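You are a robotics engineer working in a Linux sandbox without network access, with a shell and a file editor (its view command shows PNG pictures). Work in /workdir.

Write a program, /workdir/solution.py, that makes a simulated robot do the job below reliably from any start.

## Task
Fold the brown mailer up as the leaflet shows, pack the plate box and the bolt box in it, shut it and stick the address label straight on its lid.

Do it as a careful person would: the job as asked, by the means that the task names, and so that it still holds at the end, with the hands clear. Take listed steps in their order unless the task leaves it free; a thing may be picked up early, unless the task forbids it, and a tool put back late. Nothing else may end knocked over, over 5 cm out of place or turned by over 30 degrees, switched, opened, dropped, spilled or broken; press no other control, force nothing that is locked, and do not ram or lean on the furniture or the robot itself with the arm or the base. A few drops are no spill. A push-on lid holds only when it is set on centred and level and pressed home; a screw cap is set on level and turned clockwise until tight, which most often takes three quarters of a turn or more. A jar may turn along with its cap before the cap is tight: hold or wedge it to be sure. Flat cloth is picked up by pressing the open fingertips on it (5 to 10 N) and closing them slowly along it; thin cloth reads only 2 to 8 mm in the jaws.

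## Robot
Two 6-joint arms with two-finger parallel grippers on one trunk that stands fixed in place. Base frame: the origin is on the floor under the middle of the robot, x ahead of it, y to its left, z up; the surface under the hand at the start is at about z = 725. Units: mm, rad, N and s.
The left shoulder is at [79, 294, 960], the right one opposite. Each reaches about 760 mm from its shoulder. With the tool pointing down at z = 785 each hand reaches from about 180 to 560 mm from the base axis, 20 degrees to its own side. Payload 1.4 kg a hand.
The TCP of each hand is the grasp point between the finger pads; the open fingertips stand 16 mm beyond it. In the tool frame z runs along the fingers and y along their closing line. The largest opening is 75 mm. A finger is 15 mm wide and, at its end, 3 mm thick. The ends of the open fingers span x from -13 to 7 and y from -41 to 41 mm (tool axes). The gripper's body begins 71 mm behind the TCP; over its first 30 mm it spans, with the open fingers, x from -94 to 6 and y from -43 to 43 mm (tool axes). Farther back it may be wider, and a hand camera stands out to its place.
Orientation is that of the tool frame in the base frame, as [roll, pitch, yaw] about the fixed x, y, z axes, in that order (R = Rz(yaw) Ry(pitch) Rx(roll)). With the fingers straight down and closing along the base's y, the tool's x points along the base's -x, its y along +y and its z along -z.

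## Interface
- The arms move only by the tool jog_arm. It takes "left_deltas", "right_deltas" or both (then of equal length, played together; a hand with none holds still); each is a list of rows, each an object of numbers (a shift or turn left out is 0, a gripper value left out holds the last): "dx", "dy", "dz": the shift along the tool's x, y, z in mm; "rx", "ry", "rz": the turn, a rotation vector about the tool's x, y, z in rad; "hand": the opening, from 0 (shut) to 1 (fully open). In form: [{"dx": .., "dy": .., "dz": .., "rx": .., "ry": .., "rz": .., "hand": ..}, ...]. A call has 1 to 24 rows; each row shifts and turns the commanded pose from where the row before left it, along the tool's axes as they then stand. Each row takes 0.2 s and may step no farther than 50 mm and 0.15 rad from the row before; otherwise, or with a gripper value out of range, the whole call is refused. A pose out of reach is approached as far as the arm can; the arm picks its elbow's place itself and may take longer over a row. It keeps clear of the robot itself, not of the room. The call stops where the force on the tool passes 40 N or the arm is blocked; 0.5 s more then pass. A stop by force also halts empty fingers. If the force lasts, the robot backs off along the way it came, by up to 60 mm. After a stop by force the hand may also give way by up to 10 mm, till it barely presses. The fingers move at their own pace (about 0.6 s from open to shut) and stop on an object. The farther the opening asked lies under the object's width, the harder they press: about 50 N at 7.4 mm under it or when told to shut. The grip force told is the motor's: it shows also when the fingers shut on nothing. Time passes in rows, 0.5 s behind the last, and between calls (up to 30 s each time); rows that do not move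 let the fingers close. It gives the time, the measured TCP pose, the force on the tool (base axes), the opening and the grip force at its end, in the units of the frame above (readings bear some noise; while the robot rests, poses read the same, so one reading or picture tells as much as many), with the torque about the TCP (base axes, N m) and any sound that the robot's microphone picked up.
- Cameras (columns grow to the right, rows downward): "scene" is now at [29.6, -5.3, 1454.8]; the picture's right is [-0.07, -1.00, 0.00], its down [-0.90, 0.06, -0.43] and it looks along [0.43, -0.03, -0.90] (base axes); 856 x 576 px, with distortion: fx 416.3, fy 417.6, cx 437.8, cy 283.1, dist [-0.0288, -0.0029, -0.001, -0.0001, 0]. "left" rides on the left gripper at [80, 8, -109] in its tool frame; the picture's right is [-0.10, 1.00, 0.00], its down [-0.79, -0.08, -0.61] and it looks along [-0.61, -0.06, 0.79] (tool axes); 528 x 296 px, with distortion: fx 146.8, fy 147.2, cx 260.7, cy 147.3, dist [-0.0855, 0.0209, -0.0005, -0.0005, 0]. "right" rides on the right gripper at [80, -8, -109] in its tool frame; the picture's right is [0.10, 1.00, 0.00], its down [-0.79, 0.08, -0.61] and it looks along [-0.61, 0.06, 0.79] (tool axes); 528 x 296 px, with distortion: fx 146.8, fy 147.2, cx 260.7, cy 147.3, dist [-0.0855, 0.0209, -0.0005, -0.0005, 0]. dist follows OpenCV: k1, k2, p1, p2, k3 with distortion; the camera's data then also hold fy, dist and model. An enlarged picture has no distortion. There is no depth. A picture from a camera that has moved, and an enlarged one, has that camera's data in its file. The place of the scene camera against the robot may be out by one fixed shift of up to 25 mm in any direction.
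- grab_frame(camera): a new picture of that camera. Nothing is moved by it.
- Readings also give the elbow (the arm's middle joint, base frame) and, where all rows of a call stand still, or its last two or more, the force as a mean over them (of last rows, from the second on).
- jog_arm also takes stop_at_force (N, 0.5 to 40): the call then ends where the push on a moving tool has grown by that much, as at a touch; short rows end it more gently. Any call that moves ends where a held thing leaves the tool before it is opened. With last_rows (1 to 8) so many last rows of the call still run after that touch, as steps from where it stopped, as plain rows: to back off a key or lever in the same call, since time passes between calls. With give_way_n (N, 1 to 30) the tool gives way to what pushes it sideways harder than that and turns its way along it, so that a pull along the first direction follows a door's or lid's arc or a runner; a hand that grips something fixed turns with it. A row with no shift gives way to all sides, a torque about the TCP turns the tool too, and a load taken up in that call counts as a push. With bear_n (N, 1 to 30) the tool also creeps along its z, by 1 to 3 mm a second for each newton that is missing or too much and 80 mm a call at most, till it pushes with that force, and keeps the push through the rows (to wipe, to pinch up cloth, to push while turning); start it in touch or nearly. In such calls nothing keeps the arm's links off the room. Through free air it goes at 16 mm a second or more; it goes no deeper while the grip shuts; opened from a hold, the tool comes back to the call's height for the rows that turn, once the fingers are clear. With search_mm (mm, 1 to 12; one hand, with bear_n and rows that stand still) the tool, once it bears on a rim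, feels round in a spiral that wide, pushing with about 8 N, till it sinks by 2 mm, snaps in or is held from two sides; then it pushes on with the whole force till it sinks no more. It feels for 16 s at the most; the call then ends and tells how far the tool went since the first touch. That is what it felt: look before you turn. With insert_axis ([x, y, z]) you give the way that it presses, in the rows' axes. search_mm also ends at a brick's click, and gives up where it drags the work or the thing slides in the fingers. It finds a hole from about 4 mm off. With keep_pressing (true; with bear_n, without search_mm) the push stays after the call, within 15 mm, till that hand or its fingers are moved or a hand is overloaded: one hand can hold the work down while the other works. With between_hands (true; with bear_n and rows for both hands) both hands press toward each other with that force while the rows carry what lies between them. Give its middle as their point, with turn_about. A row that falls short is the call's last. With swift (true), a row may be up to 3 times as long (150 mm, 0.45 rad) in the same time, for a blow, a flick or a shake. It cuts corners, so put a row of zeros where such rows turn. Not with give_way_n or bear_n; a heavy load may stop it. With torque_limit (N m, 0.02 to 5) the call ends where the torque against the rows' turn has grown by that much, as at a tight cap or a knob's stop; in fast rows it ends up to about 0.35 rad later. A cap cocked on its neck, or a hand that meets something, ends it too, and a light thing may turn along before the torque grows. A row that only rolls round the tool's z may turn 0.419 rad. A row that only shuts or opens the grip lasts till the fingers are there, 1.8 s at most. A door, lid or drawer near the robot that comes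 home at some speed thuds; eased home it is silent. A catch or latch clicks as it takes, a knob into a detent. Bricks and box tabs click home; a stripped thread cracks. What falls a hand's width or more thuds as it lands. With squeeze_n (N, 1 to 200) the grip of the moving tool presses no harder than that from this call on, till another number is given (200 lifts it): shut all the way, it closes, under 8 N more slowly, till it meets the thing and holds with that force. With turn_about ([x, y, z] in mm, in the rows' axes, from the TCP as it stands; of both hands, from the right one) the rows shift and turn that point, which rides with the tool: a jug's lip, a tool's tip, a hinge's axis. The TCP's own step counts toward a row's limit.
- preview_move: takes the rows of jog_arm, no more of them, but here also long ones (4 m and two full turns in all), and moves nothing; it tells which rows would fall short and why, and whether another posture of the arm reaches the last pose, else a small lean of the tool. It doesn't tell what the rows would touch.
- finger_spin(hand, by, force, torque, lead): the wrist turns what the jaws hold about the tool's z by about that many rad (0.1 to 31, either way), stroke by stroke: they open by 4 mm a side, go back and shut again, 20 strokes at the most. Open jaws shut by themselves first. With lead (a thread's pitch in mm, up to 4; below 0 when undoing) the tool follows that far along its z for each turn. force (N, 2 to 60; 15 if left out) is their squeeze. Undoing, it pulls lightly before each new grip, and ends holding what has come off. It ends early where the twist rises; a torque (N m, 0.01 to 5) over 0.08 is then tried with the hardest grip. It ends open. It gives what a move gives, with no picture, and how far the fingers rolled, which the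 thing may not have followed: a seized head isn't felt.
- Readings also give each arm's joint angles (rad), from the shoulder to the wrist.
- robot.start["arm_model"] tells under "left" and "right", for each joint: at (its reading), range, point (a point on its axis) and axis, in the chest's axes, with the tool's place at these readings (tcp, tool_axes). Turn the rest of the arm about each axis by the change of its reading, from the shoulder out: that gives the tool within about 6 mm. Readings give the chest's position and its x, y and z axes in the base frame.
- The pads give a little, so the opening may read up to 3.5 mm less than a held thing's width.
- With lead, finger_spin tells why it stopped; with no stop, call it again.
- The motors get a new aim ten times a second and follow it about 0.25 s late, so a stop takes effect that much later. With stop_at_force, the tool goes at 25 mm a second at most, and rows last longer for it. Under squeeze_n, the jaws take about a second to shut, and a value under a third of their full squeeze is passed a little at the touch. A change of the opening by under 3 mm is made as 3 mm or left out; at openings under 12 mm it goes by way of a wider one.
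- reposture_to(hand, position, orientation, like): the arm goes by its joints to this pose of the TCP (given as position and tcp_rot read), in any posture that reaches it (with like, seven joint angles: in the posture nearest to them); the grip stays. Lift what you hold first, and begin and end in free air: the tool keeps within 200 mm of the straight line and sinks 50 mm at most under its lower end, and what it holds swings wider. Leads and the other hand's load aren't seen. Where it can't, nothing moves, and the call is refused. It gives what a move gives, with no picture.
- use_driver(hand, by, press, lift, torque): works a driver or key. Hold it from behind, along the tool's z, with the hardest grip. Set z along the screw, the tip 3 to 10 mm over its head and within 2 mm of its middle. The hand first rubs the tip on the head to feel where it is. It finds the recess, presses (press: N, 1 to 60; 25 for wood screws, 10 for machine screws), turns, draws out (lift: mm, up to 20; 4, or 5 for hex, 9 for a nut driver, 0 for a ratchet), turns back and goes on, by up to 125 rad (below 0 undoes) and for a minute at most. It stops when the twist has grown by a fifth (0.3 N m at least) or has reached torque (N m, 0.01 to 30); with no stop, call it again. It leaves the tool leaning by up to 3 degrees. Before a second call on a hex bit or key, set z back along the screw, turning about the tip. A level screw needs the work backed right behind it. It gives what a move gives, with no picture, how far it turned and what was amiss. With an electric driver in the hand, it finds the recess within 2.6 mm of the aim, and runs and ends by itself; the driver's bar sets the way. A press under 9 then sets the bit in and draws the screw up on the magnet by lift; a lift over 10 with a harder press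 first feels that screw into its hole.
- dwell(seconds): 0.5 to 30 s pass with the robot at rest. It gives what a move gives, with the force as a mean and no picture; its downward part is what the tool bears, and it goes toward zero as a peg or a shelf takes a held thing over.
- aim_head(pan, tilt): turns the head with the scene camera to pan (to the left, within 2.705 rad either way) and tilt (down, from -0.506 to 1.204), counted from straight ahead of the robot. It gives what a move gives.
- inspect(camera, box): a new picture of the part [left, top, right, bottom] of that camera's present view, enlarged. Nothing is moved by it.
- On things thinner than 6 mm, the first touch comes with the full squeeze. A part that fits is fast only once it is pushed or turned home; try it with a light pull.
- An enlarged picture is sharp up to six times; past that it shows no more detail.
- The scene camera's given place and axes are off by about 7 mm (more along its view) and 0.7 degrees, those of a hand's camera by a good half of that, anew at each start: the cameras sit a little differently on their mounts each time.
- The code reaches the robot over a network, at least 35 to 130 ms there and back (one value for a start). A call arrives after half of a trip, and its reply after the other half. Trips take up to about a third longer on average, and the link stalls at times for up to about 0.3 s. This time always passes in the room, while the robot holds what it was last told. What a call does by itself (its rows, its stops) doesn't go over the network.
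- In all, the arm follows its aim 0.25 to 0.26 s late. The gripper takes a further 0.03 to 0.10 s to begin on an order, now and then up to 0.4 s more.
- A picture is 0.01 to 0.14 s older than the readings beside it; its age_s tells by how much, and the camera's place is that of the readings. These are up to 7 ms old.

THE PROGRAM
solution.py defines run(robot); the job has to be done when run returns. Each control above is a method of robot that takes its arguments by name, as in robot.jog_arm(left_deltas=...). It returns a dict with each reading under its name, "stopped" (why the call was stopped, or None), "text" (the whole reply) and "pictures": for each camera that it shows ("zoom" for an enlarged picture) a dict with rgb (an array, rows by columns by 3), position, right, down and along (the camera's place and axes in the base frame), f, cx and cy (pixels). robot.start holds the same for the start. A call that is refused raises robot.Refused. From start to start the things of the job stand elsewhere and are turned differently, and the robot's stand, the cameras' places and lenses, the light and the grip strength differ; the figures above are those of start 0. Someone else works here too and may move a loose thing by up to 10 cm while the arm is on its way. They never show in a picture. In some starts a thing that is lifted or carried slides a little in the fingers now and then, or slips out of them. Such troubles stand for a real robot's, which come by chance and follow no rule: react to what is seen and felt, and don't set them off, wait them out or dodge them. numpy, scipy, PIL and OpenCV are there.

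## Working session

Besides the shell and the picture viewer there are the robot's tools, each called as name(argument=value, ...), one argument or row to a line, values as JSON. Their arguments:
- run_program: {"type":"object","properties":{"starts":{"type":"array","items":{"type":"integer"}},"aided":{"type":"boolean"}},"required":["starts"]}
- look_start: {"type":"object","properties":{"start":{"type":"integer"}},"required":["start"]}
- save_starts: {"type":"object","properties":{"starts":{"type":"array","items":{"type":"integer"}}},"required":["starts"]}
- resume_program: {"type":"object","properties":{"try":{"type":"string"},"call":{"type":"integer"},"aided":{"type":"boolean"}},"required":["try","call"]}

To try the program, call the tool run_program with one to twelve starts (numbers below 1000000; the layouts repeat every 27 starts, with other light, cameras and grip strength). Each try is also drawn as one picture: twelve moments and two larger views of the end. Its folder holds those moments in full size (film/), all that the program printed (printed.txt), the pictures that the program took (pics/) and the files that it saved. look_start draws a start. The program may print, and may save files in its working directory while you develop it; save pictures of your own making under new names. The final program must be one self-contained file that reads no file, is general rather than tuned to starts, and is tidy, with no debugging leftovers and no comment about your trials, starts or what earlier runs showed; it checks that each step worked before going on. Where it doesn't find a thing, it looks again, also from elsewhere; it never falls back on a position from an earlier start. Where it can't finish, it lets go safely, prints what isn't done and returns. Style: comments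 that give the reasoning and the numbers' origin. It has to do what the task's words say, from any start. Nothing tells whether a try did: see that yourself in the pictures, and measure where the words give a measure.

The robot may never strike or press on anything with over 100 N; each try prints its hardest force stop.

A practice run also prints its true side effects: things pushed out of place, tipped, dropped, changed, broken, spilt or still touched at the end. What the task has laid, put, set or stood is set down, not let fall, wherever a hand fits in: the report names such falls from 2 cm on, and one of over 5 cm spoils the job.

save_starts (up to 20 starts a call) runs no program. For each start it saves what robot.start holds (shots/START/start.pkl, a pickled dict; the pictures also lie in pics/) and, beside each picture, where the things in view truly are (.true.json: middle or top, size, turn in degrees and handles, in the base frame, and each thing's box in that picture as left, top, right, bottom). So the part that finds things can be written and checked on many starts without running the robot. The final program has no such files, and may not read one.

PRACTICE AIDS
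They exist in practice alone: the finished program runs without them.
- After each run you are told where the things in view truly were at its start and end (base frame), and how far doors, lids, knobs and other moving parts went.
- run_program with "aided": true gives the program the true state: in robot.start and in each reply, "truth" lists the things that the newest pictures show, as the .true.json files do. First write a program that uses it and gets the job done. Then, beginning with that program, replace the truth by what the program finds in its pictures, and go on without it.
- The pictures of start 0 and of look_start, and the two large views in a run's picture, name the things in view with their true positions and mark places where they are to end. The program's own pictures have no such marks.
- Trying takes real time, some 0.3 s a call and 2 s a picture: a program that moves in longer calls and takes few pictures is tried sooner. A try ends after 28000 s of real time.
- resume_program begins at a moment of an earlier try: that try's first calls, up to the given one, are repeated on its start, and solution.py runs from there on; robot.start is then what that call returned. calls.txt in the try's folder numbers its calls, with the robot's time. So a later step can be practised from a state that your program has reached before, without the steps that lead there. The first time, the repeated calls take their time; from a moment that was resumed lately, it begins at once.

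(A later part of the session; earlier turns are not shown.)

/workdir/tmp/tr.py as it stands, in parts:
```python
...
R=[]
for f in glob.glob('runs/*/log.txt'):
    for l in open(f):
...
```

```bash
cd /workdir; cat src/q_shut.py src/r_label.py src/f_label.py
```

```text
    # ------------------------------------------------------------ shutting

    def fold_wing(self, hand):
        rig = self.rig
        self.arrange(WingFold(hand, self.angles).work)
        self.release()
        self.look()
        move = WingFold(hand, self.angles)
        grip = lambda *a: move.grip(*a).placed(self.mailer)
        self.stand(OTHER[hand], move.rest, 9)
        self.approach(hand, move.grip(move.first, 40, 55))
        mend = rig.settle(hand, grip(move.first, 40))
        rig.go({hand: [mend(grip(move.first))] * 3}, squeeze_n=200)
        self.trace("pinched", hand)
        rig.go({hand: [mend(grip(a)) for a in np.linspace(move.first, move.over, 20)]}, swing=0.14)
        rig.wait(5)
        self.trace("over", hand)
        rig.go({hand: [grip(a) for a in np.linspace(move.over, 88, 8)] + [grip(88, 36)] * 2 + [grip(88, 36, 55)]}, swing=0.14)
        self.angles[f"{hand} wing"] = 86
        self.release()

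    def fold_tuck(self):
        self.hold_wall("right")
        move = TuckFold(self.angles)
        self.travel("left", move.entry[0].placed(self.mailer))
        self.play("left", move.entry[1:], step=15)
        self.play("left", move.arc[:1] * 3, squeeze_n=200)
        self.trace("pinched", "left")
        self.play("left", move.arc, step=30, swing=0.09)
        self.rig.wait(7)
        self.trace("over", "left")
        self.play("left", move.forward, step=20)
        self.rig.wait(3)
        self.play("left", move.out, step=15)
        self.angles = {**self.angles, "lid": -2, "tuck": 68}

    def fold_lid(self):
        self.hold_wall("right")
        move = LidFold(dict(self.angles))
        self.travel("left", move.entry.placed(self.mailer))
        self.play("left", move.bend, step=10)
        self.angles.update({"lid": 10, "tuck": move.BENT})
        self.trace("bent", "left")
        self.release()
        self.track("left", move.carry, 3, step=12)
        self.trace("carried", "left")
        self.play("left", move.roll, swing=0.08)
        self.trace("rolled", "left")
        self.track("left", move.press, step=8)
        self.play("left", [move.pressing(90, 90, 62, force) for force in (8, 8, 14, 14)])
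        self.rig.wait(5)
        self.trace(f"pressed {self.mailer.local(self.rig.tip('left', self.rig.aims['left'].at))}", "left")
        self.angles.update({"lid": 90, "tuck": 90})
        self.let_go("left", 110)

    def trace(self, tag, hand):
        pass

    # ------------------------------------------------------------ labelling

    def label_grips(self):
        """The right hand's best grips on the label where it lies."""
        feeder, options = Frame(self.blocks["label"].centre, self.blocks["label"].yaw), []
        tree = cKDTree(np.vstack([cloud for name, cloud in self.things.items() if name != "label"]))
        # Leaning farther towards their slanted edge, the fingers would stand on the lid before the label lies.
        for corner, lean, flip in itertools.product((1, -1), range(-15, 46, 15), (0, 180)):
            lean = -lean if flip else lean
            grip = LabelGrip(corner, lean, flip)
            aims = [a.placed(feeder) for a in (*grip.hooking(), *grip.peeling())]
            room = min(100 * self.reach("right", aims), self.clearance("right", aims, tree).min() + 16)
            # A corner from which the label would not peel comes last.
            options.append((min(room, 15) - 0.05 * abs(lean - 20 * corner) - 6 * self.tried.count(corner), grip))
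        options.sort(key=lambda option: -option[0])
        self.note("label grips", *[f"{s:.0f}:{g.corner}/{g.lean}/{g.flip}" for s, g in options[:6]])
        return [grip for score, grip in options if score > options[0][0] - 5]

    def take_label(self, grip):
        rig, hand, block = self.rig, "right", self.blocks["label"]
        feeder = Frame(block.centre, block.yaw)
        hover, *hook = grip.hooking()
        self.travel(hand, hover.placed(feeder))
        mend = rig.settle(hand, hover.placed(feeder))
        view = self.view(hand)
        seen, matched, _ = fit_block(view, "label", block, (8, 8, 2, 0, 0, 4))
        self.note(f"hover {(seen.centre - block.centre) * 10} {seen.yaw - block.yaw:.1f} share {matched:.2f}")
        self.seen_block(view, seen)
        if matched < 0.7:
            raise Blocked("the label has been moved")
        feeder = Frame(seen.centre, seen.yaw)
        self.tried.append(grip.corner)
        rig.go({hand: [mend(a.placed(feeder)) for a in hook]}, step=5)
        self.trace("hooked", hand)
        rig.go({hand: [mend(grip.pinching(PEEL, w).placed(feeder)) for w in np.r_[np.linspace(hover.opening, 0, 8), 0, 0]]}, squeeze_n=200)
        self.trace("pinched", hand)
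        for aim in grip.peeling():
            rig.go({hand: mend(aim.placed(feeder))}, step=4)
            # A label that holds on keeps the soft arm back.
            self.note(f"peel lag {feeder.local(rig.tip(hand, aim.at)) - aim.point}")
            if np.linalg.norm(rig.tip(hand, aim.at) - feeder(aim.point)) > 22:
                rig.go({hand: [mend(grip.pinching(PEEL, w).placed(feeder)) for w in (0, 20, 20)]}, step=6)
                raise Blocked("the label does not peel")
        self.trace("peeled", hand)
        del self.things["label"]
        self.take_up(hand, grip.held(), grip.laying()[4].placed(feeder).moved(0, 20), grip)

    def dab(self, points, force, meanwhile=lambda: None):
        """Presses on each of the points (mailer frame) with a shut fingertip of the left hand. It draws
        towards the front as it does so: a push the other way lets the tuck jump out."""
        rig, tree, push = self.rig, self.obstacles(card=False), self.mailer.R @ vec(0, -2.5, -force)

        def room(aims):
            # The robot keeps the commanded poses apart, too.
            pressed = Aim(*rig.arms["left"].command(aims[0].moved(0, force=push)), 0, at=np.zeros(3))
            aims = [aim.moved(up * UP) for aim in aims for up in (0, 50)] + [pressed]
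            return min(100 * self.reach("left", aims), 30, self.clearance("left", aims, tree).min() + 10) - 30 * aims[0].R[2, 2]
        aims = max(([Aim(p, R, 0, at=fingertip(R, UP, -2)).placed(self.mailer) for p in points] for R in ATTITUDES if R[2, 2] < -0.85), key=room)
        self.note(f"dab room {room(aims):.0f} {aims[0].R[:, 2] * 10}")
        self.approach("left", aims[0].moved(35 * UP).placed(self.mailer.inverse()))
        mend = rig.settle("left", aims[0].moved(15 * UP))
        for aim in map(mend, aims):
            rig.go({"left": [aim.moved(12 * UP), aim, aim.moved(0, force=-6 * UP)] + [aim.moved(0, force=push)] * 3}, step=10)
            meanwhile()
            self.let_go("left", 12)
        self.let_go("left", 25)

    def overlook(self, block):
        """Puts the left hand's camera over the block's face, so tilted that it sees that just past the fingers."""
        rig, slants = self.rig, block.R[:, 2] @ ATTITUDES
        aims = [Aim(block(x, 15, 190), R, 0, at=rig.mounts["left"]) for x in (0, -25)
                for R in ATTITUDES[(np.abs(slants[:, :2] - (0.2, 0)) < (0.06, 0.5)).all(1) & (slants[:, 2] < 0)]]
        room = np.minimum(self.clearance("left", aims, self.obstacles()), 100 * rig.margin("left", *stack(aims)))
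        # The lens is sharpest in its middle.
        best = np.argmax(np.minimum(room, 25) - [20 * abs(block.R[:, 2] @ aim.R[:, 1]) for aim in aims])
        self.note(f"overlook {len(aims)} room {room[best]:.0f} slant {block.R[:, 2] @ aims[best].R * 10}")
        self.travel("left", aims[best])

    def lay_label(self, grip):
        rig, hand, hover = self.rig, "right", grip.laying()[0]
        self.approach(hand, hover.moved(LABEL_SPOT + 15 * UP))
        spot = Frame(self.mailer(LABEL_SPOT), self.mailer.yaw)
        mend = rig.settle(hand, hover.placed(spot))
        # The label sticks at the first touch, so it is set straight in the air, by its far part. It sags
        # there, which looks like a turn unless it is seen along the way that it will unbend.
        strip = Block(spot(0, 22, 30), spot.R @ turn(vec(-np.radians(SLOPE) / 2, 0, 0)), SIZES["label"] - vec(0, 44, 0))
        self.overlook(strip)
        for _ in range(4):
            rig.wait(0.5)
            view = self.view("left")
            fit_card([view], Card(self.mailer, self.angles), {"camera": (4, 1)}, (10, 8, 5, 4, 3))
            seen, _, whole = fit_block(view, "label on card", strip, (15, 15, 12, 15, 5, 8), (24, 20, 12, 8, 5, 3, 2, 2))
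            shift, spin = (seen(0, -22, 0) - strip(0, -22, 0)) * (1 - UP), np.degrees(seen.R[:, 0] @ strip.R[:, 1])
            self.note(f"rests {shift @ spot.R * 10} {spin:.1f} z {seen.centre[2] - spot.origin[2]:.0f} share {whole:.2f}")
            self.seen_block(view, seen)
            self.trace("rests", hand)
            if whole < 0.25 and not self.sight(["label"]) and not self.contains(self.blocks["label"]):
                self.unload()
                raise Blocked("the label is not in the hand")
            if whole < 0.25 or abs(spin) < 1.2 and np.linalg.norm(shift) < 8:
                break
            spot = Frame(spot.origin - shift, spot.yaw - spin)
            mend = rig.settle(hand, hover.placed(spot))
        aims = [mend(aim.placed(spot)) for aim in grip.laying() + [grip.pinching(SLOPE, 20)]]
        self.unload()
        rig.go({hand: aims[1:5]}, step=4)
        self.holding = hand
        self.trace("laid", hand)

        def withdraw():
            self.trace("pinned", hand)
            rig.go({hand: [aims[-1]] * 3})
            self.trace("open", hand)
            rig.go({hand: [aims[-1].moved(a.point - aims[4].point) for a in aims[5:-1]]}, step=5)
            self.holding = None
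            self.trace("away", hand)
        # The glue holds on to the finger too, so the other hand pins the label to the lid meanwhile.
        self.dab([LABEL_SPOT + vec(10 * grip.corner, 18, 0)], 11, withdraw)

    def stick_label(self):
        # After a stop the label may still be in the hand.
        if not self.carried:
            grips = self.label_grips()
            grip = grips[self.arrange(*[grip.work for grip in grips])]
            self.note("grip", grip.corner, grip.lean, grip.flip)
            self.take_label(grip)
        self.lay_label(self.carried.manner)

    def labelled(self):
        if self.carried:
            return False
        self.survey(["label"])
        return self.contains(self.blocks["label"])


# ---------------------------------------------------------------- holding the label

# Where the leaflet shows the label's middle: on the shut lid, clear of the print by its hinge (mailer frame).
LABEL_SPOT = vec(4, -9, 64)
# The label stands 25 mm over its feeder's edge, and the fingers take about half of that.
OVERHANG, BITE = 25, 13
# The fingers' slope as they lay the label down; at this the scene camera still sees its face.
SLOPE = 28
# The label lets go of its feeder once it is bent back by this much; at half of it the feeder is dragged along.
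PEEL = 69


class LabelGrip:
    """A pinch on a corner of the label's overhang; from a corner it peels easily, from the middle it lifts
    the feeder. All aims are in the frame of the label lying flat."""

    def __init__(self, corner, lean, flip):
        self.corner, self.lean, self.flip = corner, lean, flip
        self.hinge = Hinge(vec(37 * corner, OVERHANG - SIZES["label"][1] / 2, 0), vec(0, -1, 0))
        self.work = {"right": [aim.moved(LABEL_SPOT) for aim in self.laying()[::2]]}

    def finger(self, point, angle, opening):
        """The tip of the finger on the glued side at `point`."""
        R = self.hinge.astride(angle, vec(-1, 0, 0), self.lean) @ yawed(self.flip)
        return Aim(point, R, opening, at=TIP - vec(0, np.sign(R[:, 1] @ self.hinge.normal(angle)) * opening / 2, 0))

    def pinching(self, angle, opening=0):
        return self.finger(self.hinge.at(angle, OVERHANG - BITE), angle, opening)

    def hooking(self, angle=PEEL):
        """The lower finger meets the label's edge and carries it up round the feeder's edge, with the
        upper one opened just enough to pass over the feeder."""
        hinge, opening = self.hinge, min((BITE * sin(angle) + 18) / cos(angle), OPEN)
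        arc = [hinge.at(a, OVERHANG - 1) - BITE * hinge.along(angle) for a in np.linspace(0, angle, 5)]
        before = arc[0] - 8 * hinge.normal(angle)
        return [self.finger(point, angle, opening) for point in (before + 25 * hinge.along(angle), before, *arc)]

    def peeling(self, angle=PEEL):
        return [self.pinching(angle).moved(vec(0, back, up)) for back, up in ((3, 8), (15, 26), (28, 45), (28, 75))]

    def held(self):
        """The label in the tool's frame: it stands out flat between the fingers."""
        aim = self.pinching(0)
        return Block(-aim.tcp @ aim.R, aim.R.T, SIZES["label"])

    def laying(self):
        """The far edge comes down first, then the label is rolled down towards the fingers."""
        span = SIZES["label"][1] - OVERHANG
        arc = [self.pinching(SLOPE).moved(span * vec(0, 1 - cos(a), sin(a))) for a in np.linspace(SLOPE, 0, 4)]
        return [arc[0].moved(25 * UP), *arc, arc[-1].moved(vec(0, -28, 0)), arc[-1].moved(vec(0, -48, 30))]
```

```bash
cd /workdir; W=200 ./V 139_start143 '== 1744s' 30; grep -n -E "1766s|1778s" -B1 -A3 runs/139_start143/verbose.txt | cut -c1-200 | head -5; awk '/1778s stopped/{f=1} f' runs/139_start143/verbose.txt | head -24 | cut -c1-200
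```

```text
== 1744s lid shut
1752 fold_lid l e[-1 10 -6] F[0 1 4] w37/1 r e[-3 -4 -1] F[1 -2 14] w3/58 | lid=0 tuck=133
1756 release r e[-1 -1 2] F[0 -1 -1] w27/0 
1758 let_go r e[-0 -3 -6] F[0 -5 -2] w27/0 
1764 track l e[-2 0 -12] F[1 2 5] w37/2 | lid=17 tuck=135
1766s stopped in row 3 (left hand): the held thing left the tool
1778s stopped in row 1 (left hand): the held thing left the tool
 BLOCKED the lid is not shut: stopped in row 1 (left hand): the held thing left the tool
1790 recover l e[-0 3 2] F[0 2 2] w37/1 | M[470 153 726]-65
1794 recover l e[-9 -10 -20] F[1 1 -5] w51/6 | back=88 lid=-10 tuck=121 M[448 175 753]-64
 reset left
 reset right
 look share 0.00 moved [0 0] 0.0
 true/seen lid=-1/40! tuck=80/118! | err [180 -237] -65.3
 search 0.17 [329 486 725] -22
 search 0.23 [302 518 725] -170
 search 0.14 [310 494 725] -13
 search 0.18 [317 488 725] -17
 search 0.17 [328 488 725] -22
 search 0.23 [302 520 725] -170
 search 0.18 [323 516 725] -5
 search 0.30 [313 516 725] -179
 search 0.19 [324 524 725] -6
 search 0.32 [319 520 725] -179
 search 0.20 [325 529 725] -7
 search 0.15 [324 546 725] -180
 search 0.33 [331 526 725] -0
 search 0.14 [336 511 725] -29
 search 0.16 [340 509 725] -28
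 search 0.17 [341 513 725] -29
993-1764s track:1890 l e[-2 0 -12] F[1 2 5] w37/2 | lid=17 tuck=135
994:1766s stopped in row 3 (left hand): the held thing left the tool; the commanded pose is now the measured one
995:1778s stopped in row 1 (left hand): the held thing left the tool; the commanded pose is now the measured one
996- BLOCKED the lid is not shut: stopped in row 1 (left hand): the held thing left the tool; the commanded pose is now the measured one
997-1790s recover:2608 l e[-0 3 2] F[0 2 2] w37/1 | M[470 153 726]-65
1778s stopped in row 1 (left hand): the held thing left the tool; the commanded pose is now the measured one
 BLOCKED the lid is not shut: stopped in row 1 (left hand): the held thing left the tool; the commanded pose is now the measured one
1790s recover:2608 l e[-0 3 2] F[0 2 2] w37/1 | M[470 153 726]-65
1794s recover:2618 l e[-9 -10 -20] F[1 1 -5] w51/6 | back=88 lid=-10 tuck=121 M[448 175 753]-64
 travel left attempt 0 lack 0 ends [-10 -252] [-169 -10]
1797s travel:1581 l e[-1 -2 -4] F[1 2 -3] w51/8 | M[286 381 783]-1
 reset left
1798s travel:1586 l e[-0 -2 -3] F[-0 -0 0] w49/0 | lid=-1 tuck=80 M[299 385 726]0
 travel right attempt 0 lack 0 ends [-210 -21] [-209 -10]
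1799s travel:1581 r e[-1 -1 0] F[0 1 0] w27/0 
 reset right
1801s travel:1586 r e[-1 -1 -0] F[-1 -1 0] w27/0 
 look share 0.00 moved [0 0] 0.0
 true/seen lid=-1/40! tuck=80/118! | err [180 -237] -65.3
 search 0.17 [329 486 725] -22
 search 0.23 [302 518 725] -170
 search 0.14 [310 494 725] -13
 search 0.18 [317 488 725] -17
 search 0.17 [328 488 725] -22
 search 0.23 [302 520 725] -170
 search 0.18 [323 516 725] -5
 search 0.30 [313 516 725] -179
 search 0.19 [324 524 725] -6
 search 0.32 [319 520 725] -179
```

```bash
cd /workdir; grep -E "peel lag|  grip -?1 |does not peel|not in the hand" runs/13[789]_start*/log.txt | sed -E 's#runs/##; s#/log.txt##; s/ +/ /g; s/\. / /g; s/\.\]/]/g' | awk -F: '{k=$1; $1=""; a[k]=a[k] $0} END{for(k in a) print k, a[k]}' | sed -E 's/ +peel lag//g; s/BLOCKED the label is not on the lid +the label//g' | sort | cut -c1-230
```

```text
137_start54   grip 1 15 180 [-2 -3 -6] [ -2 -14 -15] [ 2 -3 -5] [ 1 -2 -5]
137_start58   grip 1 0 0 [-2 -3 -8] [-3 -6 -6] [-1 -2 -4] [-1 -1 -5]
137_start64   grip 1 45 0 [-1 -2 -6] [ -3 -10 -8] [-0 -5 -6] [-1 -3 -7]
137_start66   grip 1 15 180 [ 0 -2 -10] [ -0 -13 -15] [-2 -1 -6] [-1 -1 -7]
137_start69   grip 1 15 180 [-6 -3 -5] [-3 -6 -6] [-2 0 -1] [-2 -1 -6]
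137_start70   grip 1 15 180 [-5 -4 -8] [ -5 -17 -20]   does not peel  grip -1 15 0 [-2 -3 -8] [ -1 -15 -14] [ 1 -2 -4] [-1 -2 -6]
137_start71   grip -1 45 0 [ 1 -2 -10] [ 4 -13 -24]   does not peel  grip 1 15 180 [-1 -1 -6] [-2 -1 -5] [-1 0 -3] [-0 -0 -7]  grip -1 45 0 [-1 -4 -2] [-2 -5 -6] [-1 -1 -3] [-2 -1 -5]
137_start72   grip 1 30 0 [-1 -4 -6] [ -2 -15 -12] [-3 0 -1] [-2 -2 -2]
137_start76   grip 1 0 180 [-3 -2 -7] [ -4 -14 -14] [ 1 -4 -5] [-2 -2 -6]
137_start78   grip 1 15 180 [-5 -4 -5] [-2 -3 -1] [ 1 0 -1] [ 0 0 -1]
138_start109   grip 1 15 180 [-1 -4 -6] [ -2 -15 -13] [ 1 -3 -3] [-0 -2 -4]
138_start110   grip 1 15 180 [-1 -4 -4] [ -1 -15 -7] [-2 -0 1] [-1 1 -1]
138_start111   grip 1 15 0 [-0 -4 -6] [ -4 -15 -10] [-0 -2 -2] [-0 -2 -3]
138_start113   grip 1 30 0 [ 0 -3 -5] [-1 -1 -1] [-1 -1 -2] [-0 -1 -2]
138_start115   grip 1 0 180 [-4 -5 -9] [ -7 -14 -19]   does not peel  grip -1 15 180 [-3 -5 -5] [ 0 -5 -5] [ 1 -2 -0] [ 0 -2 -6]
138_start119   grip -1 45 0 [-0 -5 -8] [-1 -4 -7] [ 1 -3 -8] [ 2 -2 -8]   is not in the hand  grip 1 30 0 [ 0 -2 -7] [ -1 -13 -17] [-2 -5 -5] [-1 -3 -5]
138_start121   grip 1 0 0 [ -3 -3 -10] [ -6 -15 -15] [-2 -4 -8] [-2 -0 -8]
138_start122   grip 1 15 0 [-2 -2 -7] [ -6 -14 -9] [-2 -1 -2] [-2 -1 -3]
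138_start127   grip -1 15 180 [-6 -3 -8] [ -5 -15 -22]   does not peel  grip 1 0 180 [-2 -2 -9] [-1 1 1] [0 1 3] [0 1 1]
138_start128   grip -1 0 0 [-1 -2 -6] [ 1 -2 -3] [-1 -1 -2] [-1 -1 -4]
138_start131   grip 1 30 0 [-1 -2 -7] [-3 -8 -9] [-2 -4 -7] [-1 -4 -7]
139_start139   grip 1 0 0 [-1 -4 -6] [-3 -6 -4] [-0 -1 -1] [ 0 -1 -4]
139_start141   grip 1 -15 0 [ 1 -4 -5] [ 1 -2 -2] [ 1 0 -1] [ 1 0 -1]
139_start144   grip 1 15 180 [-4 -2 -9] [ -5 -13 -19]   does not peel
139_start148   grip 1 0 0 [-4 -3 -9] [ -8 -15 -14]   does not peel  grip -1 15 0 [-3 -3 -9] [-1 -6 -6] [ 1 -1 -4] [ 1 -1 -5]
139_start156   grip 1 30 0 [ 2 -2 -8] [ 1 -12 -10] [-1 -3 -5] [ 1 -3 -5]
139_start160   grip 1 0 180 [-1 -3 -9] [-1 -4 -2] [ 0 -1 1] [-1 -1 -7]
139_start161   grip 1 15 0 [ 0 -2 -10] [ -1 -14 -17] [-3 -1 -4] [-2 -2 -4]
```

```bash
cd /workdir; grep -v -E "travel|approach" runs/139_start143/log.txt | awk '/1778s stopped/{f=1} f' | cut -c1-170 | grep -v search | head -24;  grep -v -E "travel|approach" runs/139_start143/log.txt | awk '/1778s stopped/{f=1} f' | grep search | sort -k2 -r | head -5; for s in 139_start144 139_start148 138_start121 138_start115 137_start71 138_start127 139_start161; do echo $s; grep -B1 "peel lag" runs/$s/verbose.txt | grep take_label | head -3 | cut -c1-110; done; grep -l "not where it was\|has been moved" runs/1[23]*/log.txt
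```

```text
1778s stopped in row 1 (left hand): the held thing left the tool; the commanded pose is now the measured one
   BLOCKED the lid is not shut: stopped in row 1 (left hand): the held thing left the tool; the commanded pose is now the measured one
   reset left
   reset right
   look share 0.00 moved [0. 0.] 0.0
      true/seen lid=-1/40! tuck=80/118! | err [ 180. -237.] -65.3
   look share 0.40 moved [ -3. -19.] -0.3
      true/seen lid=-1/70! tuck=80/112! | err [ 29. 121.] -0.8
   look share 0.41 moved [-4. 14.] -0.3
      true/seen lid=-1/98! tuck=80/118! | err [ 24. 121.] -179.4
== 1801s label on the lid
   label grips 14:1/15/0 14:1/0/0 14:-1/0/0 13:1/30/0 13:1/-15/0 13:-1/15/0
   arrange from [323. 506.] -179 worth [-320. -320. -320. -320. -320. -320. -320. -320. -320. -320.] to [450. 360.] -77 worth 26
   route cost 58 space -8
   BLOCKED arrange: the mailer is out of reach
   look share 0.42 moved [-5.  0.] -1.3
      true/seen lid=-1/98! tuck=80/118! | err [ 29. 121.] 179.3
   look share 0.24 moved [-0.  4.] 1.7
      true/seen lid=-1/99! tuck=80/118! | err [ 62. 129.] -172.7
   arrange from [328. 506.] -181 worth [-320. -320. -320. -320. -320. -320. -320. -320. -320. -320.] to [450. 360.] -77 worth 26
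   route cost 58 space -4
   BLOCKED arrange: the mailer is out of reach
   look share 0.41 moved [-0. -0.] 0.0
      true/seen lid=-1/98! tuck=80/117! | err [ 29. 121.] 179.3
   search 0.34 [351. 509. 725.] -180
   search 0.34 [349. 509. 725.] -180
   search 0.33 [352. 509. 725.] -180
   search 0.33 [352. 508. 725.] -180
   search 0.33 [331. 526. 725.] -0
139_start144
2197s take_label:2501 r e[-1 1 -6] F[-0 -0 -1] w0/53 
2199s take_label:2501 r e[-5 -10 -15] F[-0 -1 -1] w0/53 
139_start148
1969s take_label:2501 r e[-2 -2 -8] F[-1 -0 -2] w0/55 
1970s take_label:2501 r e[-2 -15 -13] F[-0 -3 -1] w0/55 
1995s take_label:2501 r e[-2 -3 -8] F[-0 -1 -1] w0/55 
138_start121
3275s take_label:2497 r e[-1 -2 -8] F[-0 1 -5] w0/50 
3276s take_label:2497 r e[-1 -14 -13] F[0 -2 -1] w0/50 
3278s take_label:2497 r e[0 -3 -6] F[1 0 -1] w0/50 
138_start115
1409s take_label:2497 r e[-1 -4 -8] F[-2 -4 -2] w0/60 
1411s take_label:2497 r e[-2 -14 -19] F[-2 -3 -1] w0/59 
1436s take_label:2497 r e[-2 -3 -4] F[-1 -1 -1] w0/59 
137_start71
1512s take_label:2487 r e[ 1 -3 -10] F[0 1 -1] w0/58 
1513s take_label:2487 r e[-5 -13 -24] F[-1 0 -3] w0/58 
1539s take_label:2487 r e[0 -2 -6] F[0 0 -0] w0/44 
138_start127
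1454s take_label:2497 r e[-4 -1 -6] F[-1 -1 -1] w0/47 
1455s take_label:2497 r e[-7 -12 -20] F[-2 -3 -5] w0/47 
1480s take_label:2497 r e[-3 -1 -9] F[-2 -1 -2] w0/50 
139_start161
1700s take_label:2501 r e[0 -2 -8] F[-0 2 -8] w0/50 
1702s take_label:2501 r e[-5 -13 -15] F[0 -1 -1] w0/50 
1703s take_label:2501 r e[-2 -0 -2] F[-1 -2 0] w0/50 
runs/123_start17/log.txt
runs/125_start22/log.txt
runs/125_start25/log.txt
runs/126_start18/log.txt
runs/126_start23/log.txt
runs/126_start25/log.txt
runs/128_start41/log.txt
runs/137_start78/log.txt
```

```bash
cd /workdir; ls runs/139_start144/*.pkl | grep -v look | tail -4; python3 why.py runs/139_start144/label_on_the_lid_*.pkl "
print({k: round(float(v)) for k, v in job.angles.items()})
for n,(R,t) in panel_poses(job.angles).items(): print(n, round(np.degrees(np.arccos(abs(R[2,2])))), end='; ')
"; grep -h -E "tuck=1[0-9][0-9]" runs/13[89]_start*/verbose.txt | grep -E "fold_lid|track" | sed -E 's/.*\|//' | grep -o "tuck=[0-9]*" | sort | uniq -c | tr '\n' ' '; grep -c "held thing" runs/13[789]_start*/log.txt | tr '\n' ' ' | sed 's#runs/##g; s#/log.txt##g'
```

```text
runs/139_start144/right_side_roll_860.pkl
runs/139_start144/right_side_wall_locked_831.pkl
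runs/139_start144/right_wing_folded_in_1019.pkl
runs/139_start144/tuck_folded_1064.pkl
{'front': 89, 'back': 89, 'lid': 98, 'tuck': 90, 'left front ear': 90, 'left back ear': 90, 'left wing': 85, 'left outer': 90, 'left top': 88, 'left inner': 92, 'right front ear': 90, 'right back ear': 90, 'right wing': 85, 'right outer': 90, 'right top': 88, 'right inner': 92}
base 0; front 89; back 89; lid 7; tuck 84; left front ear 90; left back ear 90; left wing 85; left outer 90; left top 2; left inner 90; right front ear 90; right back ear 90; right wing 86; right outer 90; right top 2; right inner 90;       1 tuck=100       1 tuck=110       1 tuck=113       1 tuck=115       1 tuck=120       1 tuck=122       2 tuck=123       2 tuck=125       1 tuck=127       1 tuck=128       2 tuck=130       1 tuck=131       3 tuck=132      11 tuck=133       1 tuck=134      10 tuck=135       4 tuck=136       3 tuck=137       2 tuck=138       3 tuck=139       2 tuck=140       3 tuck=142 137_start54:1 137_start57:0 137_start58:1 137_start64:2 137_start65:2 137_start66:2 137_start69:1 137_start70:1 137_start71:3 137_start72:1 137_start76:1 137_start78:0 138_start109:4 138_start110:1 138_start111:1 138_start113:1 138_start115:0 138_start117:0 138_start119:1 138_start121:2 138_start122:2 138_start127:0 138_start128:1 138_start131:2 139_start139:2 139_start141:1 139_start143:6 139_start144:0 139_start148:0 139_start156:2 139_start160:2 139_start161:1 
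```

```bash
cd /workdir; for s in 139 148; do grep -B7 -A3 "BLOCKED the left side" runs/139_start$s/verbose.txt | cut -c1-190; done; for s in 144 156; do grep -B7 -A1 "BLOCKED.*out of reach, app" runs/139_start$s/verbose.txt | grep -v travel | cut -c1-210; done
```

```text
690s track:1890 l e[3 1 3] F[-1 -5 -1] w40/2 r e[-2 -6 -5] F[0 3 28] w62/0 | front=39
691s track:1890 l e[3 1 3] F[0 -5 -1] w40/2 r e[-2 -7 -5] F[-1 3 26] w62/0 | front=43
692s track:1890 l e[3 3 6] F[-0 -6 -2] w40/2 r e[-2 -8 -8] F[-1 2 26] w62/0 | front=51
693s track:1890 l e[3 5 7] F[-2 -6 -0] w40/2 r e[-2 -7 -5] F[1 5 26] w62/0 | front=55
694s track:1890 l e[4 11 7] F[-1 -5 -1] w40/2 r e[-2 -7 -6] F[-0 2 26] w62/0 | front=62
695s track:1890 l e[4 12 6] F[-1 -4 -1] w40/2 r e[-2 -7 -5] F[-0 5 27] w62/0 
706s left hand out of reach, approached as far as the arm can: row 12 (row 12: the arm would meet the other arm; short by 11.0 mm and 0.0 rad)
 BLOCKED the front wall does not stand: left hand out of reach, approached as far as the arm can: row 12
720s recover:2608 l e[-0 -0 -0] F[-0 0 0] w40/0 | front=35
--
781s track:1890 l e[2 11 1] F[1 -4 -1] w40/2 r e[-2 -10 -11] F[0 5 25] w62/0 | front=79
782s track:1890 l e[2 10 -2] F[5 -4 -2] w40/3 r e[-2 -10 -11] F[-0 4 25] w62/0 | front=92
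783s track:1890 l e[0 7 -3] F[1 -4 -1] w40/2 r e[-2 -10 -10] F[-0 4 26] w62/0 | front=101
784s track:1890 l e[0 5 -2] F[1 -5 1] w40/2 r e[-2 -10 -10] F[1 3 25] w62/0 | front=117
785s track:1890 l e[-0 4 -2] F[1 -3 3] w40/1 r e[-2 -10 -10] F[0 2 24] w62/0 | front=132
797s left hand out of reach, approached as far as the arm can: row 12 (row 12: the arm would meet the other arm; short by 5.0 mm and 0.0 rad)
810s right hand out of reach, approached as far as the arm can: row 1 (row 1: the arm would meet the other arm; short by 3.0 mm and 0.017 rad)
 BLOCKED the front wall does not stand: left hand out of reach, approached as far as the arm can: row 12
822s recover:2608 l e[-2 0 -1] F[0 -0 -2] w40/0 | front=78
907s push_flap:2044 l e[-1 1 2] F[2 -0 1] w0/46 r e[1 1 -2] F[-1 -0 19] w62/0 
909s track:1890 l e[1 -0 1] F[1 -3 0] w0/46 r e[-1 -1 -2] F[-1 1 18] w62/0 | back=77 front=92
913s push_flap:2047 l e[-5 1 -1] F[-1 -0 -1] w0/46 r e[0 0 -2] F[1 0 18] w62/0 | front=79
915s left hand out of reach, approached as far as the arm can: row 4 (row 4: the arm would meet the other arm; short by 16.0 mm and 0.0 rad)
 BLOCKED the front wall has sunk: left hand out of reach, approached as far as the arm can: row 4
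928s recover:2608 l e[1 0 0] F[1 0 0] w0/46 
```

```bash
cd /workdir; for s in 139 141 143 144 148 156 160 161; do echo "$s $(grep OVER runs/139_start$s/log.txt) $(awk '/== .*front wall stand/{f=1} /== .*back wall stand/{f=0} f' runs/139_start$s/verbose.txt | grep -oE "^==|front=[0-9]+/[0-9]+|M\[[^]]*\]-?[0-9]+" | grep -v M | tr '\n' ' ')"; done
```

```text
139 OVER 110 == front=21/20 front=60/68 == front=80/79 
141 OVER 95 == == 
143 OVER 95 == front=8/9 == front=23/23 front=48/49 == front=78/78 
144 OVER 66 == front=18/18 front=35/35 == front=78/78 
148 OVER 110 == front=20/20 front=60/68 == front=79/79 
156 OVER 80 == front=20/19 front=41/41 == front=79/79 
160 OVER 66 == front=20/20 front=35/35 == front=79/79 
161 OVER 95 == front=23/21 front=49/49 == front=78/78 
```

```bash
cd /workdir; for s in 139_start139 139_start148; do grep -B9 -A2 "BLOCKED.*arm was blocked" runs/$s/verbose.txt | grep -v travel | cut -c1-190;  grep -A14 "BLOCKED.*arm was blocked" runs/$s/log.txt | grep -E "==|true/seen" | cut -c1-150; done; grep -n "^== " runs/139_start141/log.txt | tr '\n' ' '
```

```text
 true/seen back=88/89 front=88/89 Lbe=90/90 Linner=89/92 Louter=90/90 Ltop=91/88 | err [5 -1] -0.1
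== 1236s right side wall locked
 arrange from [491 62] 296 worth [-320] to [430 220] -87 worth 26
 route cost 28 space 20
1249s drag:1865 l e[15 5 2] F[3 -1 7] w9/45 | M[433 202 732]-90
1250s drag:1869 l e[16 9 2] F[3 0 5] w9/45 | M[427 214 732]-90
1251s drag:1869 l e[15 9 2] F[2 1 3] w9/46 | M[423 217 731]-90
1253s stopped in row 6 (left hand): the arm was blocked; the commanded pose is now the measured one
 STOP l F[0 0 -1] T[-1 -0 1] q[-5 32 0 145 -43 85 -6] m0.53 r F[0 -0 1] T[0 0 -0] q[-21 -3 0 107 67 86 -23] m0.10 {}
 BLOCKED arrange: stopped in row 6 (left hand): the arm was blocked; the commanded pose is now the measured one
1266s recover:2608 l e[-0 -1 -1] F[-1 0 1] w9/46 | M[426 217 727]-89
1269s recover:2618 l e[-1 -5 -5] F[-0 0 -1] w23/0 | Ltop=89
      true/seen | err [  63. -159.] 33.2
      true/seen | err [ 7. -1.] -0.5
== 1276s right back ear folded 
 look share 0.64 moved [3 1] 0.2
 true/seen | err [-4 3] 0.8
 arrange from [412 251] -71 worth [2] to [410 253] -71 worth 10
 route cost 4 space 60
1366s drag:1865 l e[2 2 2] F[-0 -2 9] w9/47 
1367s drag:1869 l e[3 4 2] F[1 -0 6] w9/47 
1368s drag:1869 l e[3 5 2] F[1 1 3] w9/47 
1370s stopped in row 6 (left hand): the arm was blocked; the commanded pose is now the measured one
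 STOP l F[0 -0 1] T[1 -0 -0] q[-7 27 0 163 -65 97 7] m0.21 r F[1 0 0] T[0 -0 -0] q[-21 1 0 106 67 85 -19] m0.10 {}
 BLOCKED arrange: stopped in row 6 (left hand): the arm was blocked; the commanded pose is now the measured one
1382s recover:2608 l e[-1 0 0] F[0 -0 3] w8/47 
1386s recover:2618 l e[-1 -2 -4] F[-0 -0 -1] w22/0 | M[413 253 726]-73
      true/seen | err [-5. -0.] 0.2
      true/seen | err [-5.  0.] 0.1
35:== 111s left side come off the 101:== 362s right side come off th 113:== 410s front wall stand 132:== 531s front wall stand RETRY 154:== 620s back wall stand 199:== 866s left side wall locked 213:== 907s left back ear folded i 222:== 943s left front ear folded  228:== 980s back wall has sunk 234:== 996s front wall has sunk 241:== 1026s left side roll 253:== 1133s right side wall locked 259:== 1149s right back ear folded  265:== 1182s right front ear folded 271:== 1211s right side roll 282:== 1310s plate box packed 299:== 1366s bolt box packed 320:== 1458s left wing folded in 338:== 1532s right wing folded in 364:== 1648s tuck folded 369:== 1683s lid shut 375:== 1726s label on the lid 397:== 1794s label pressed on 
```

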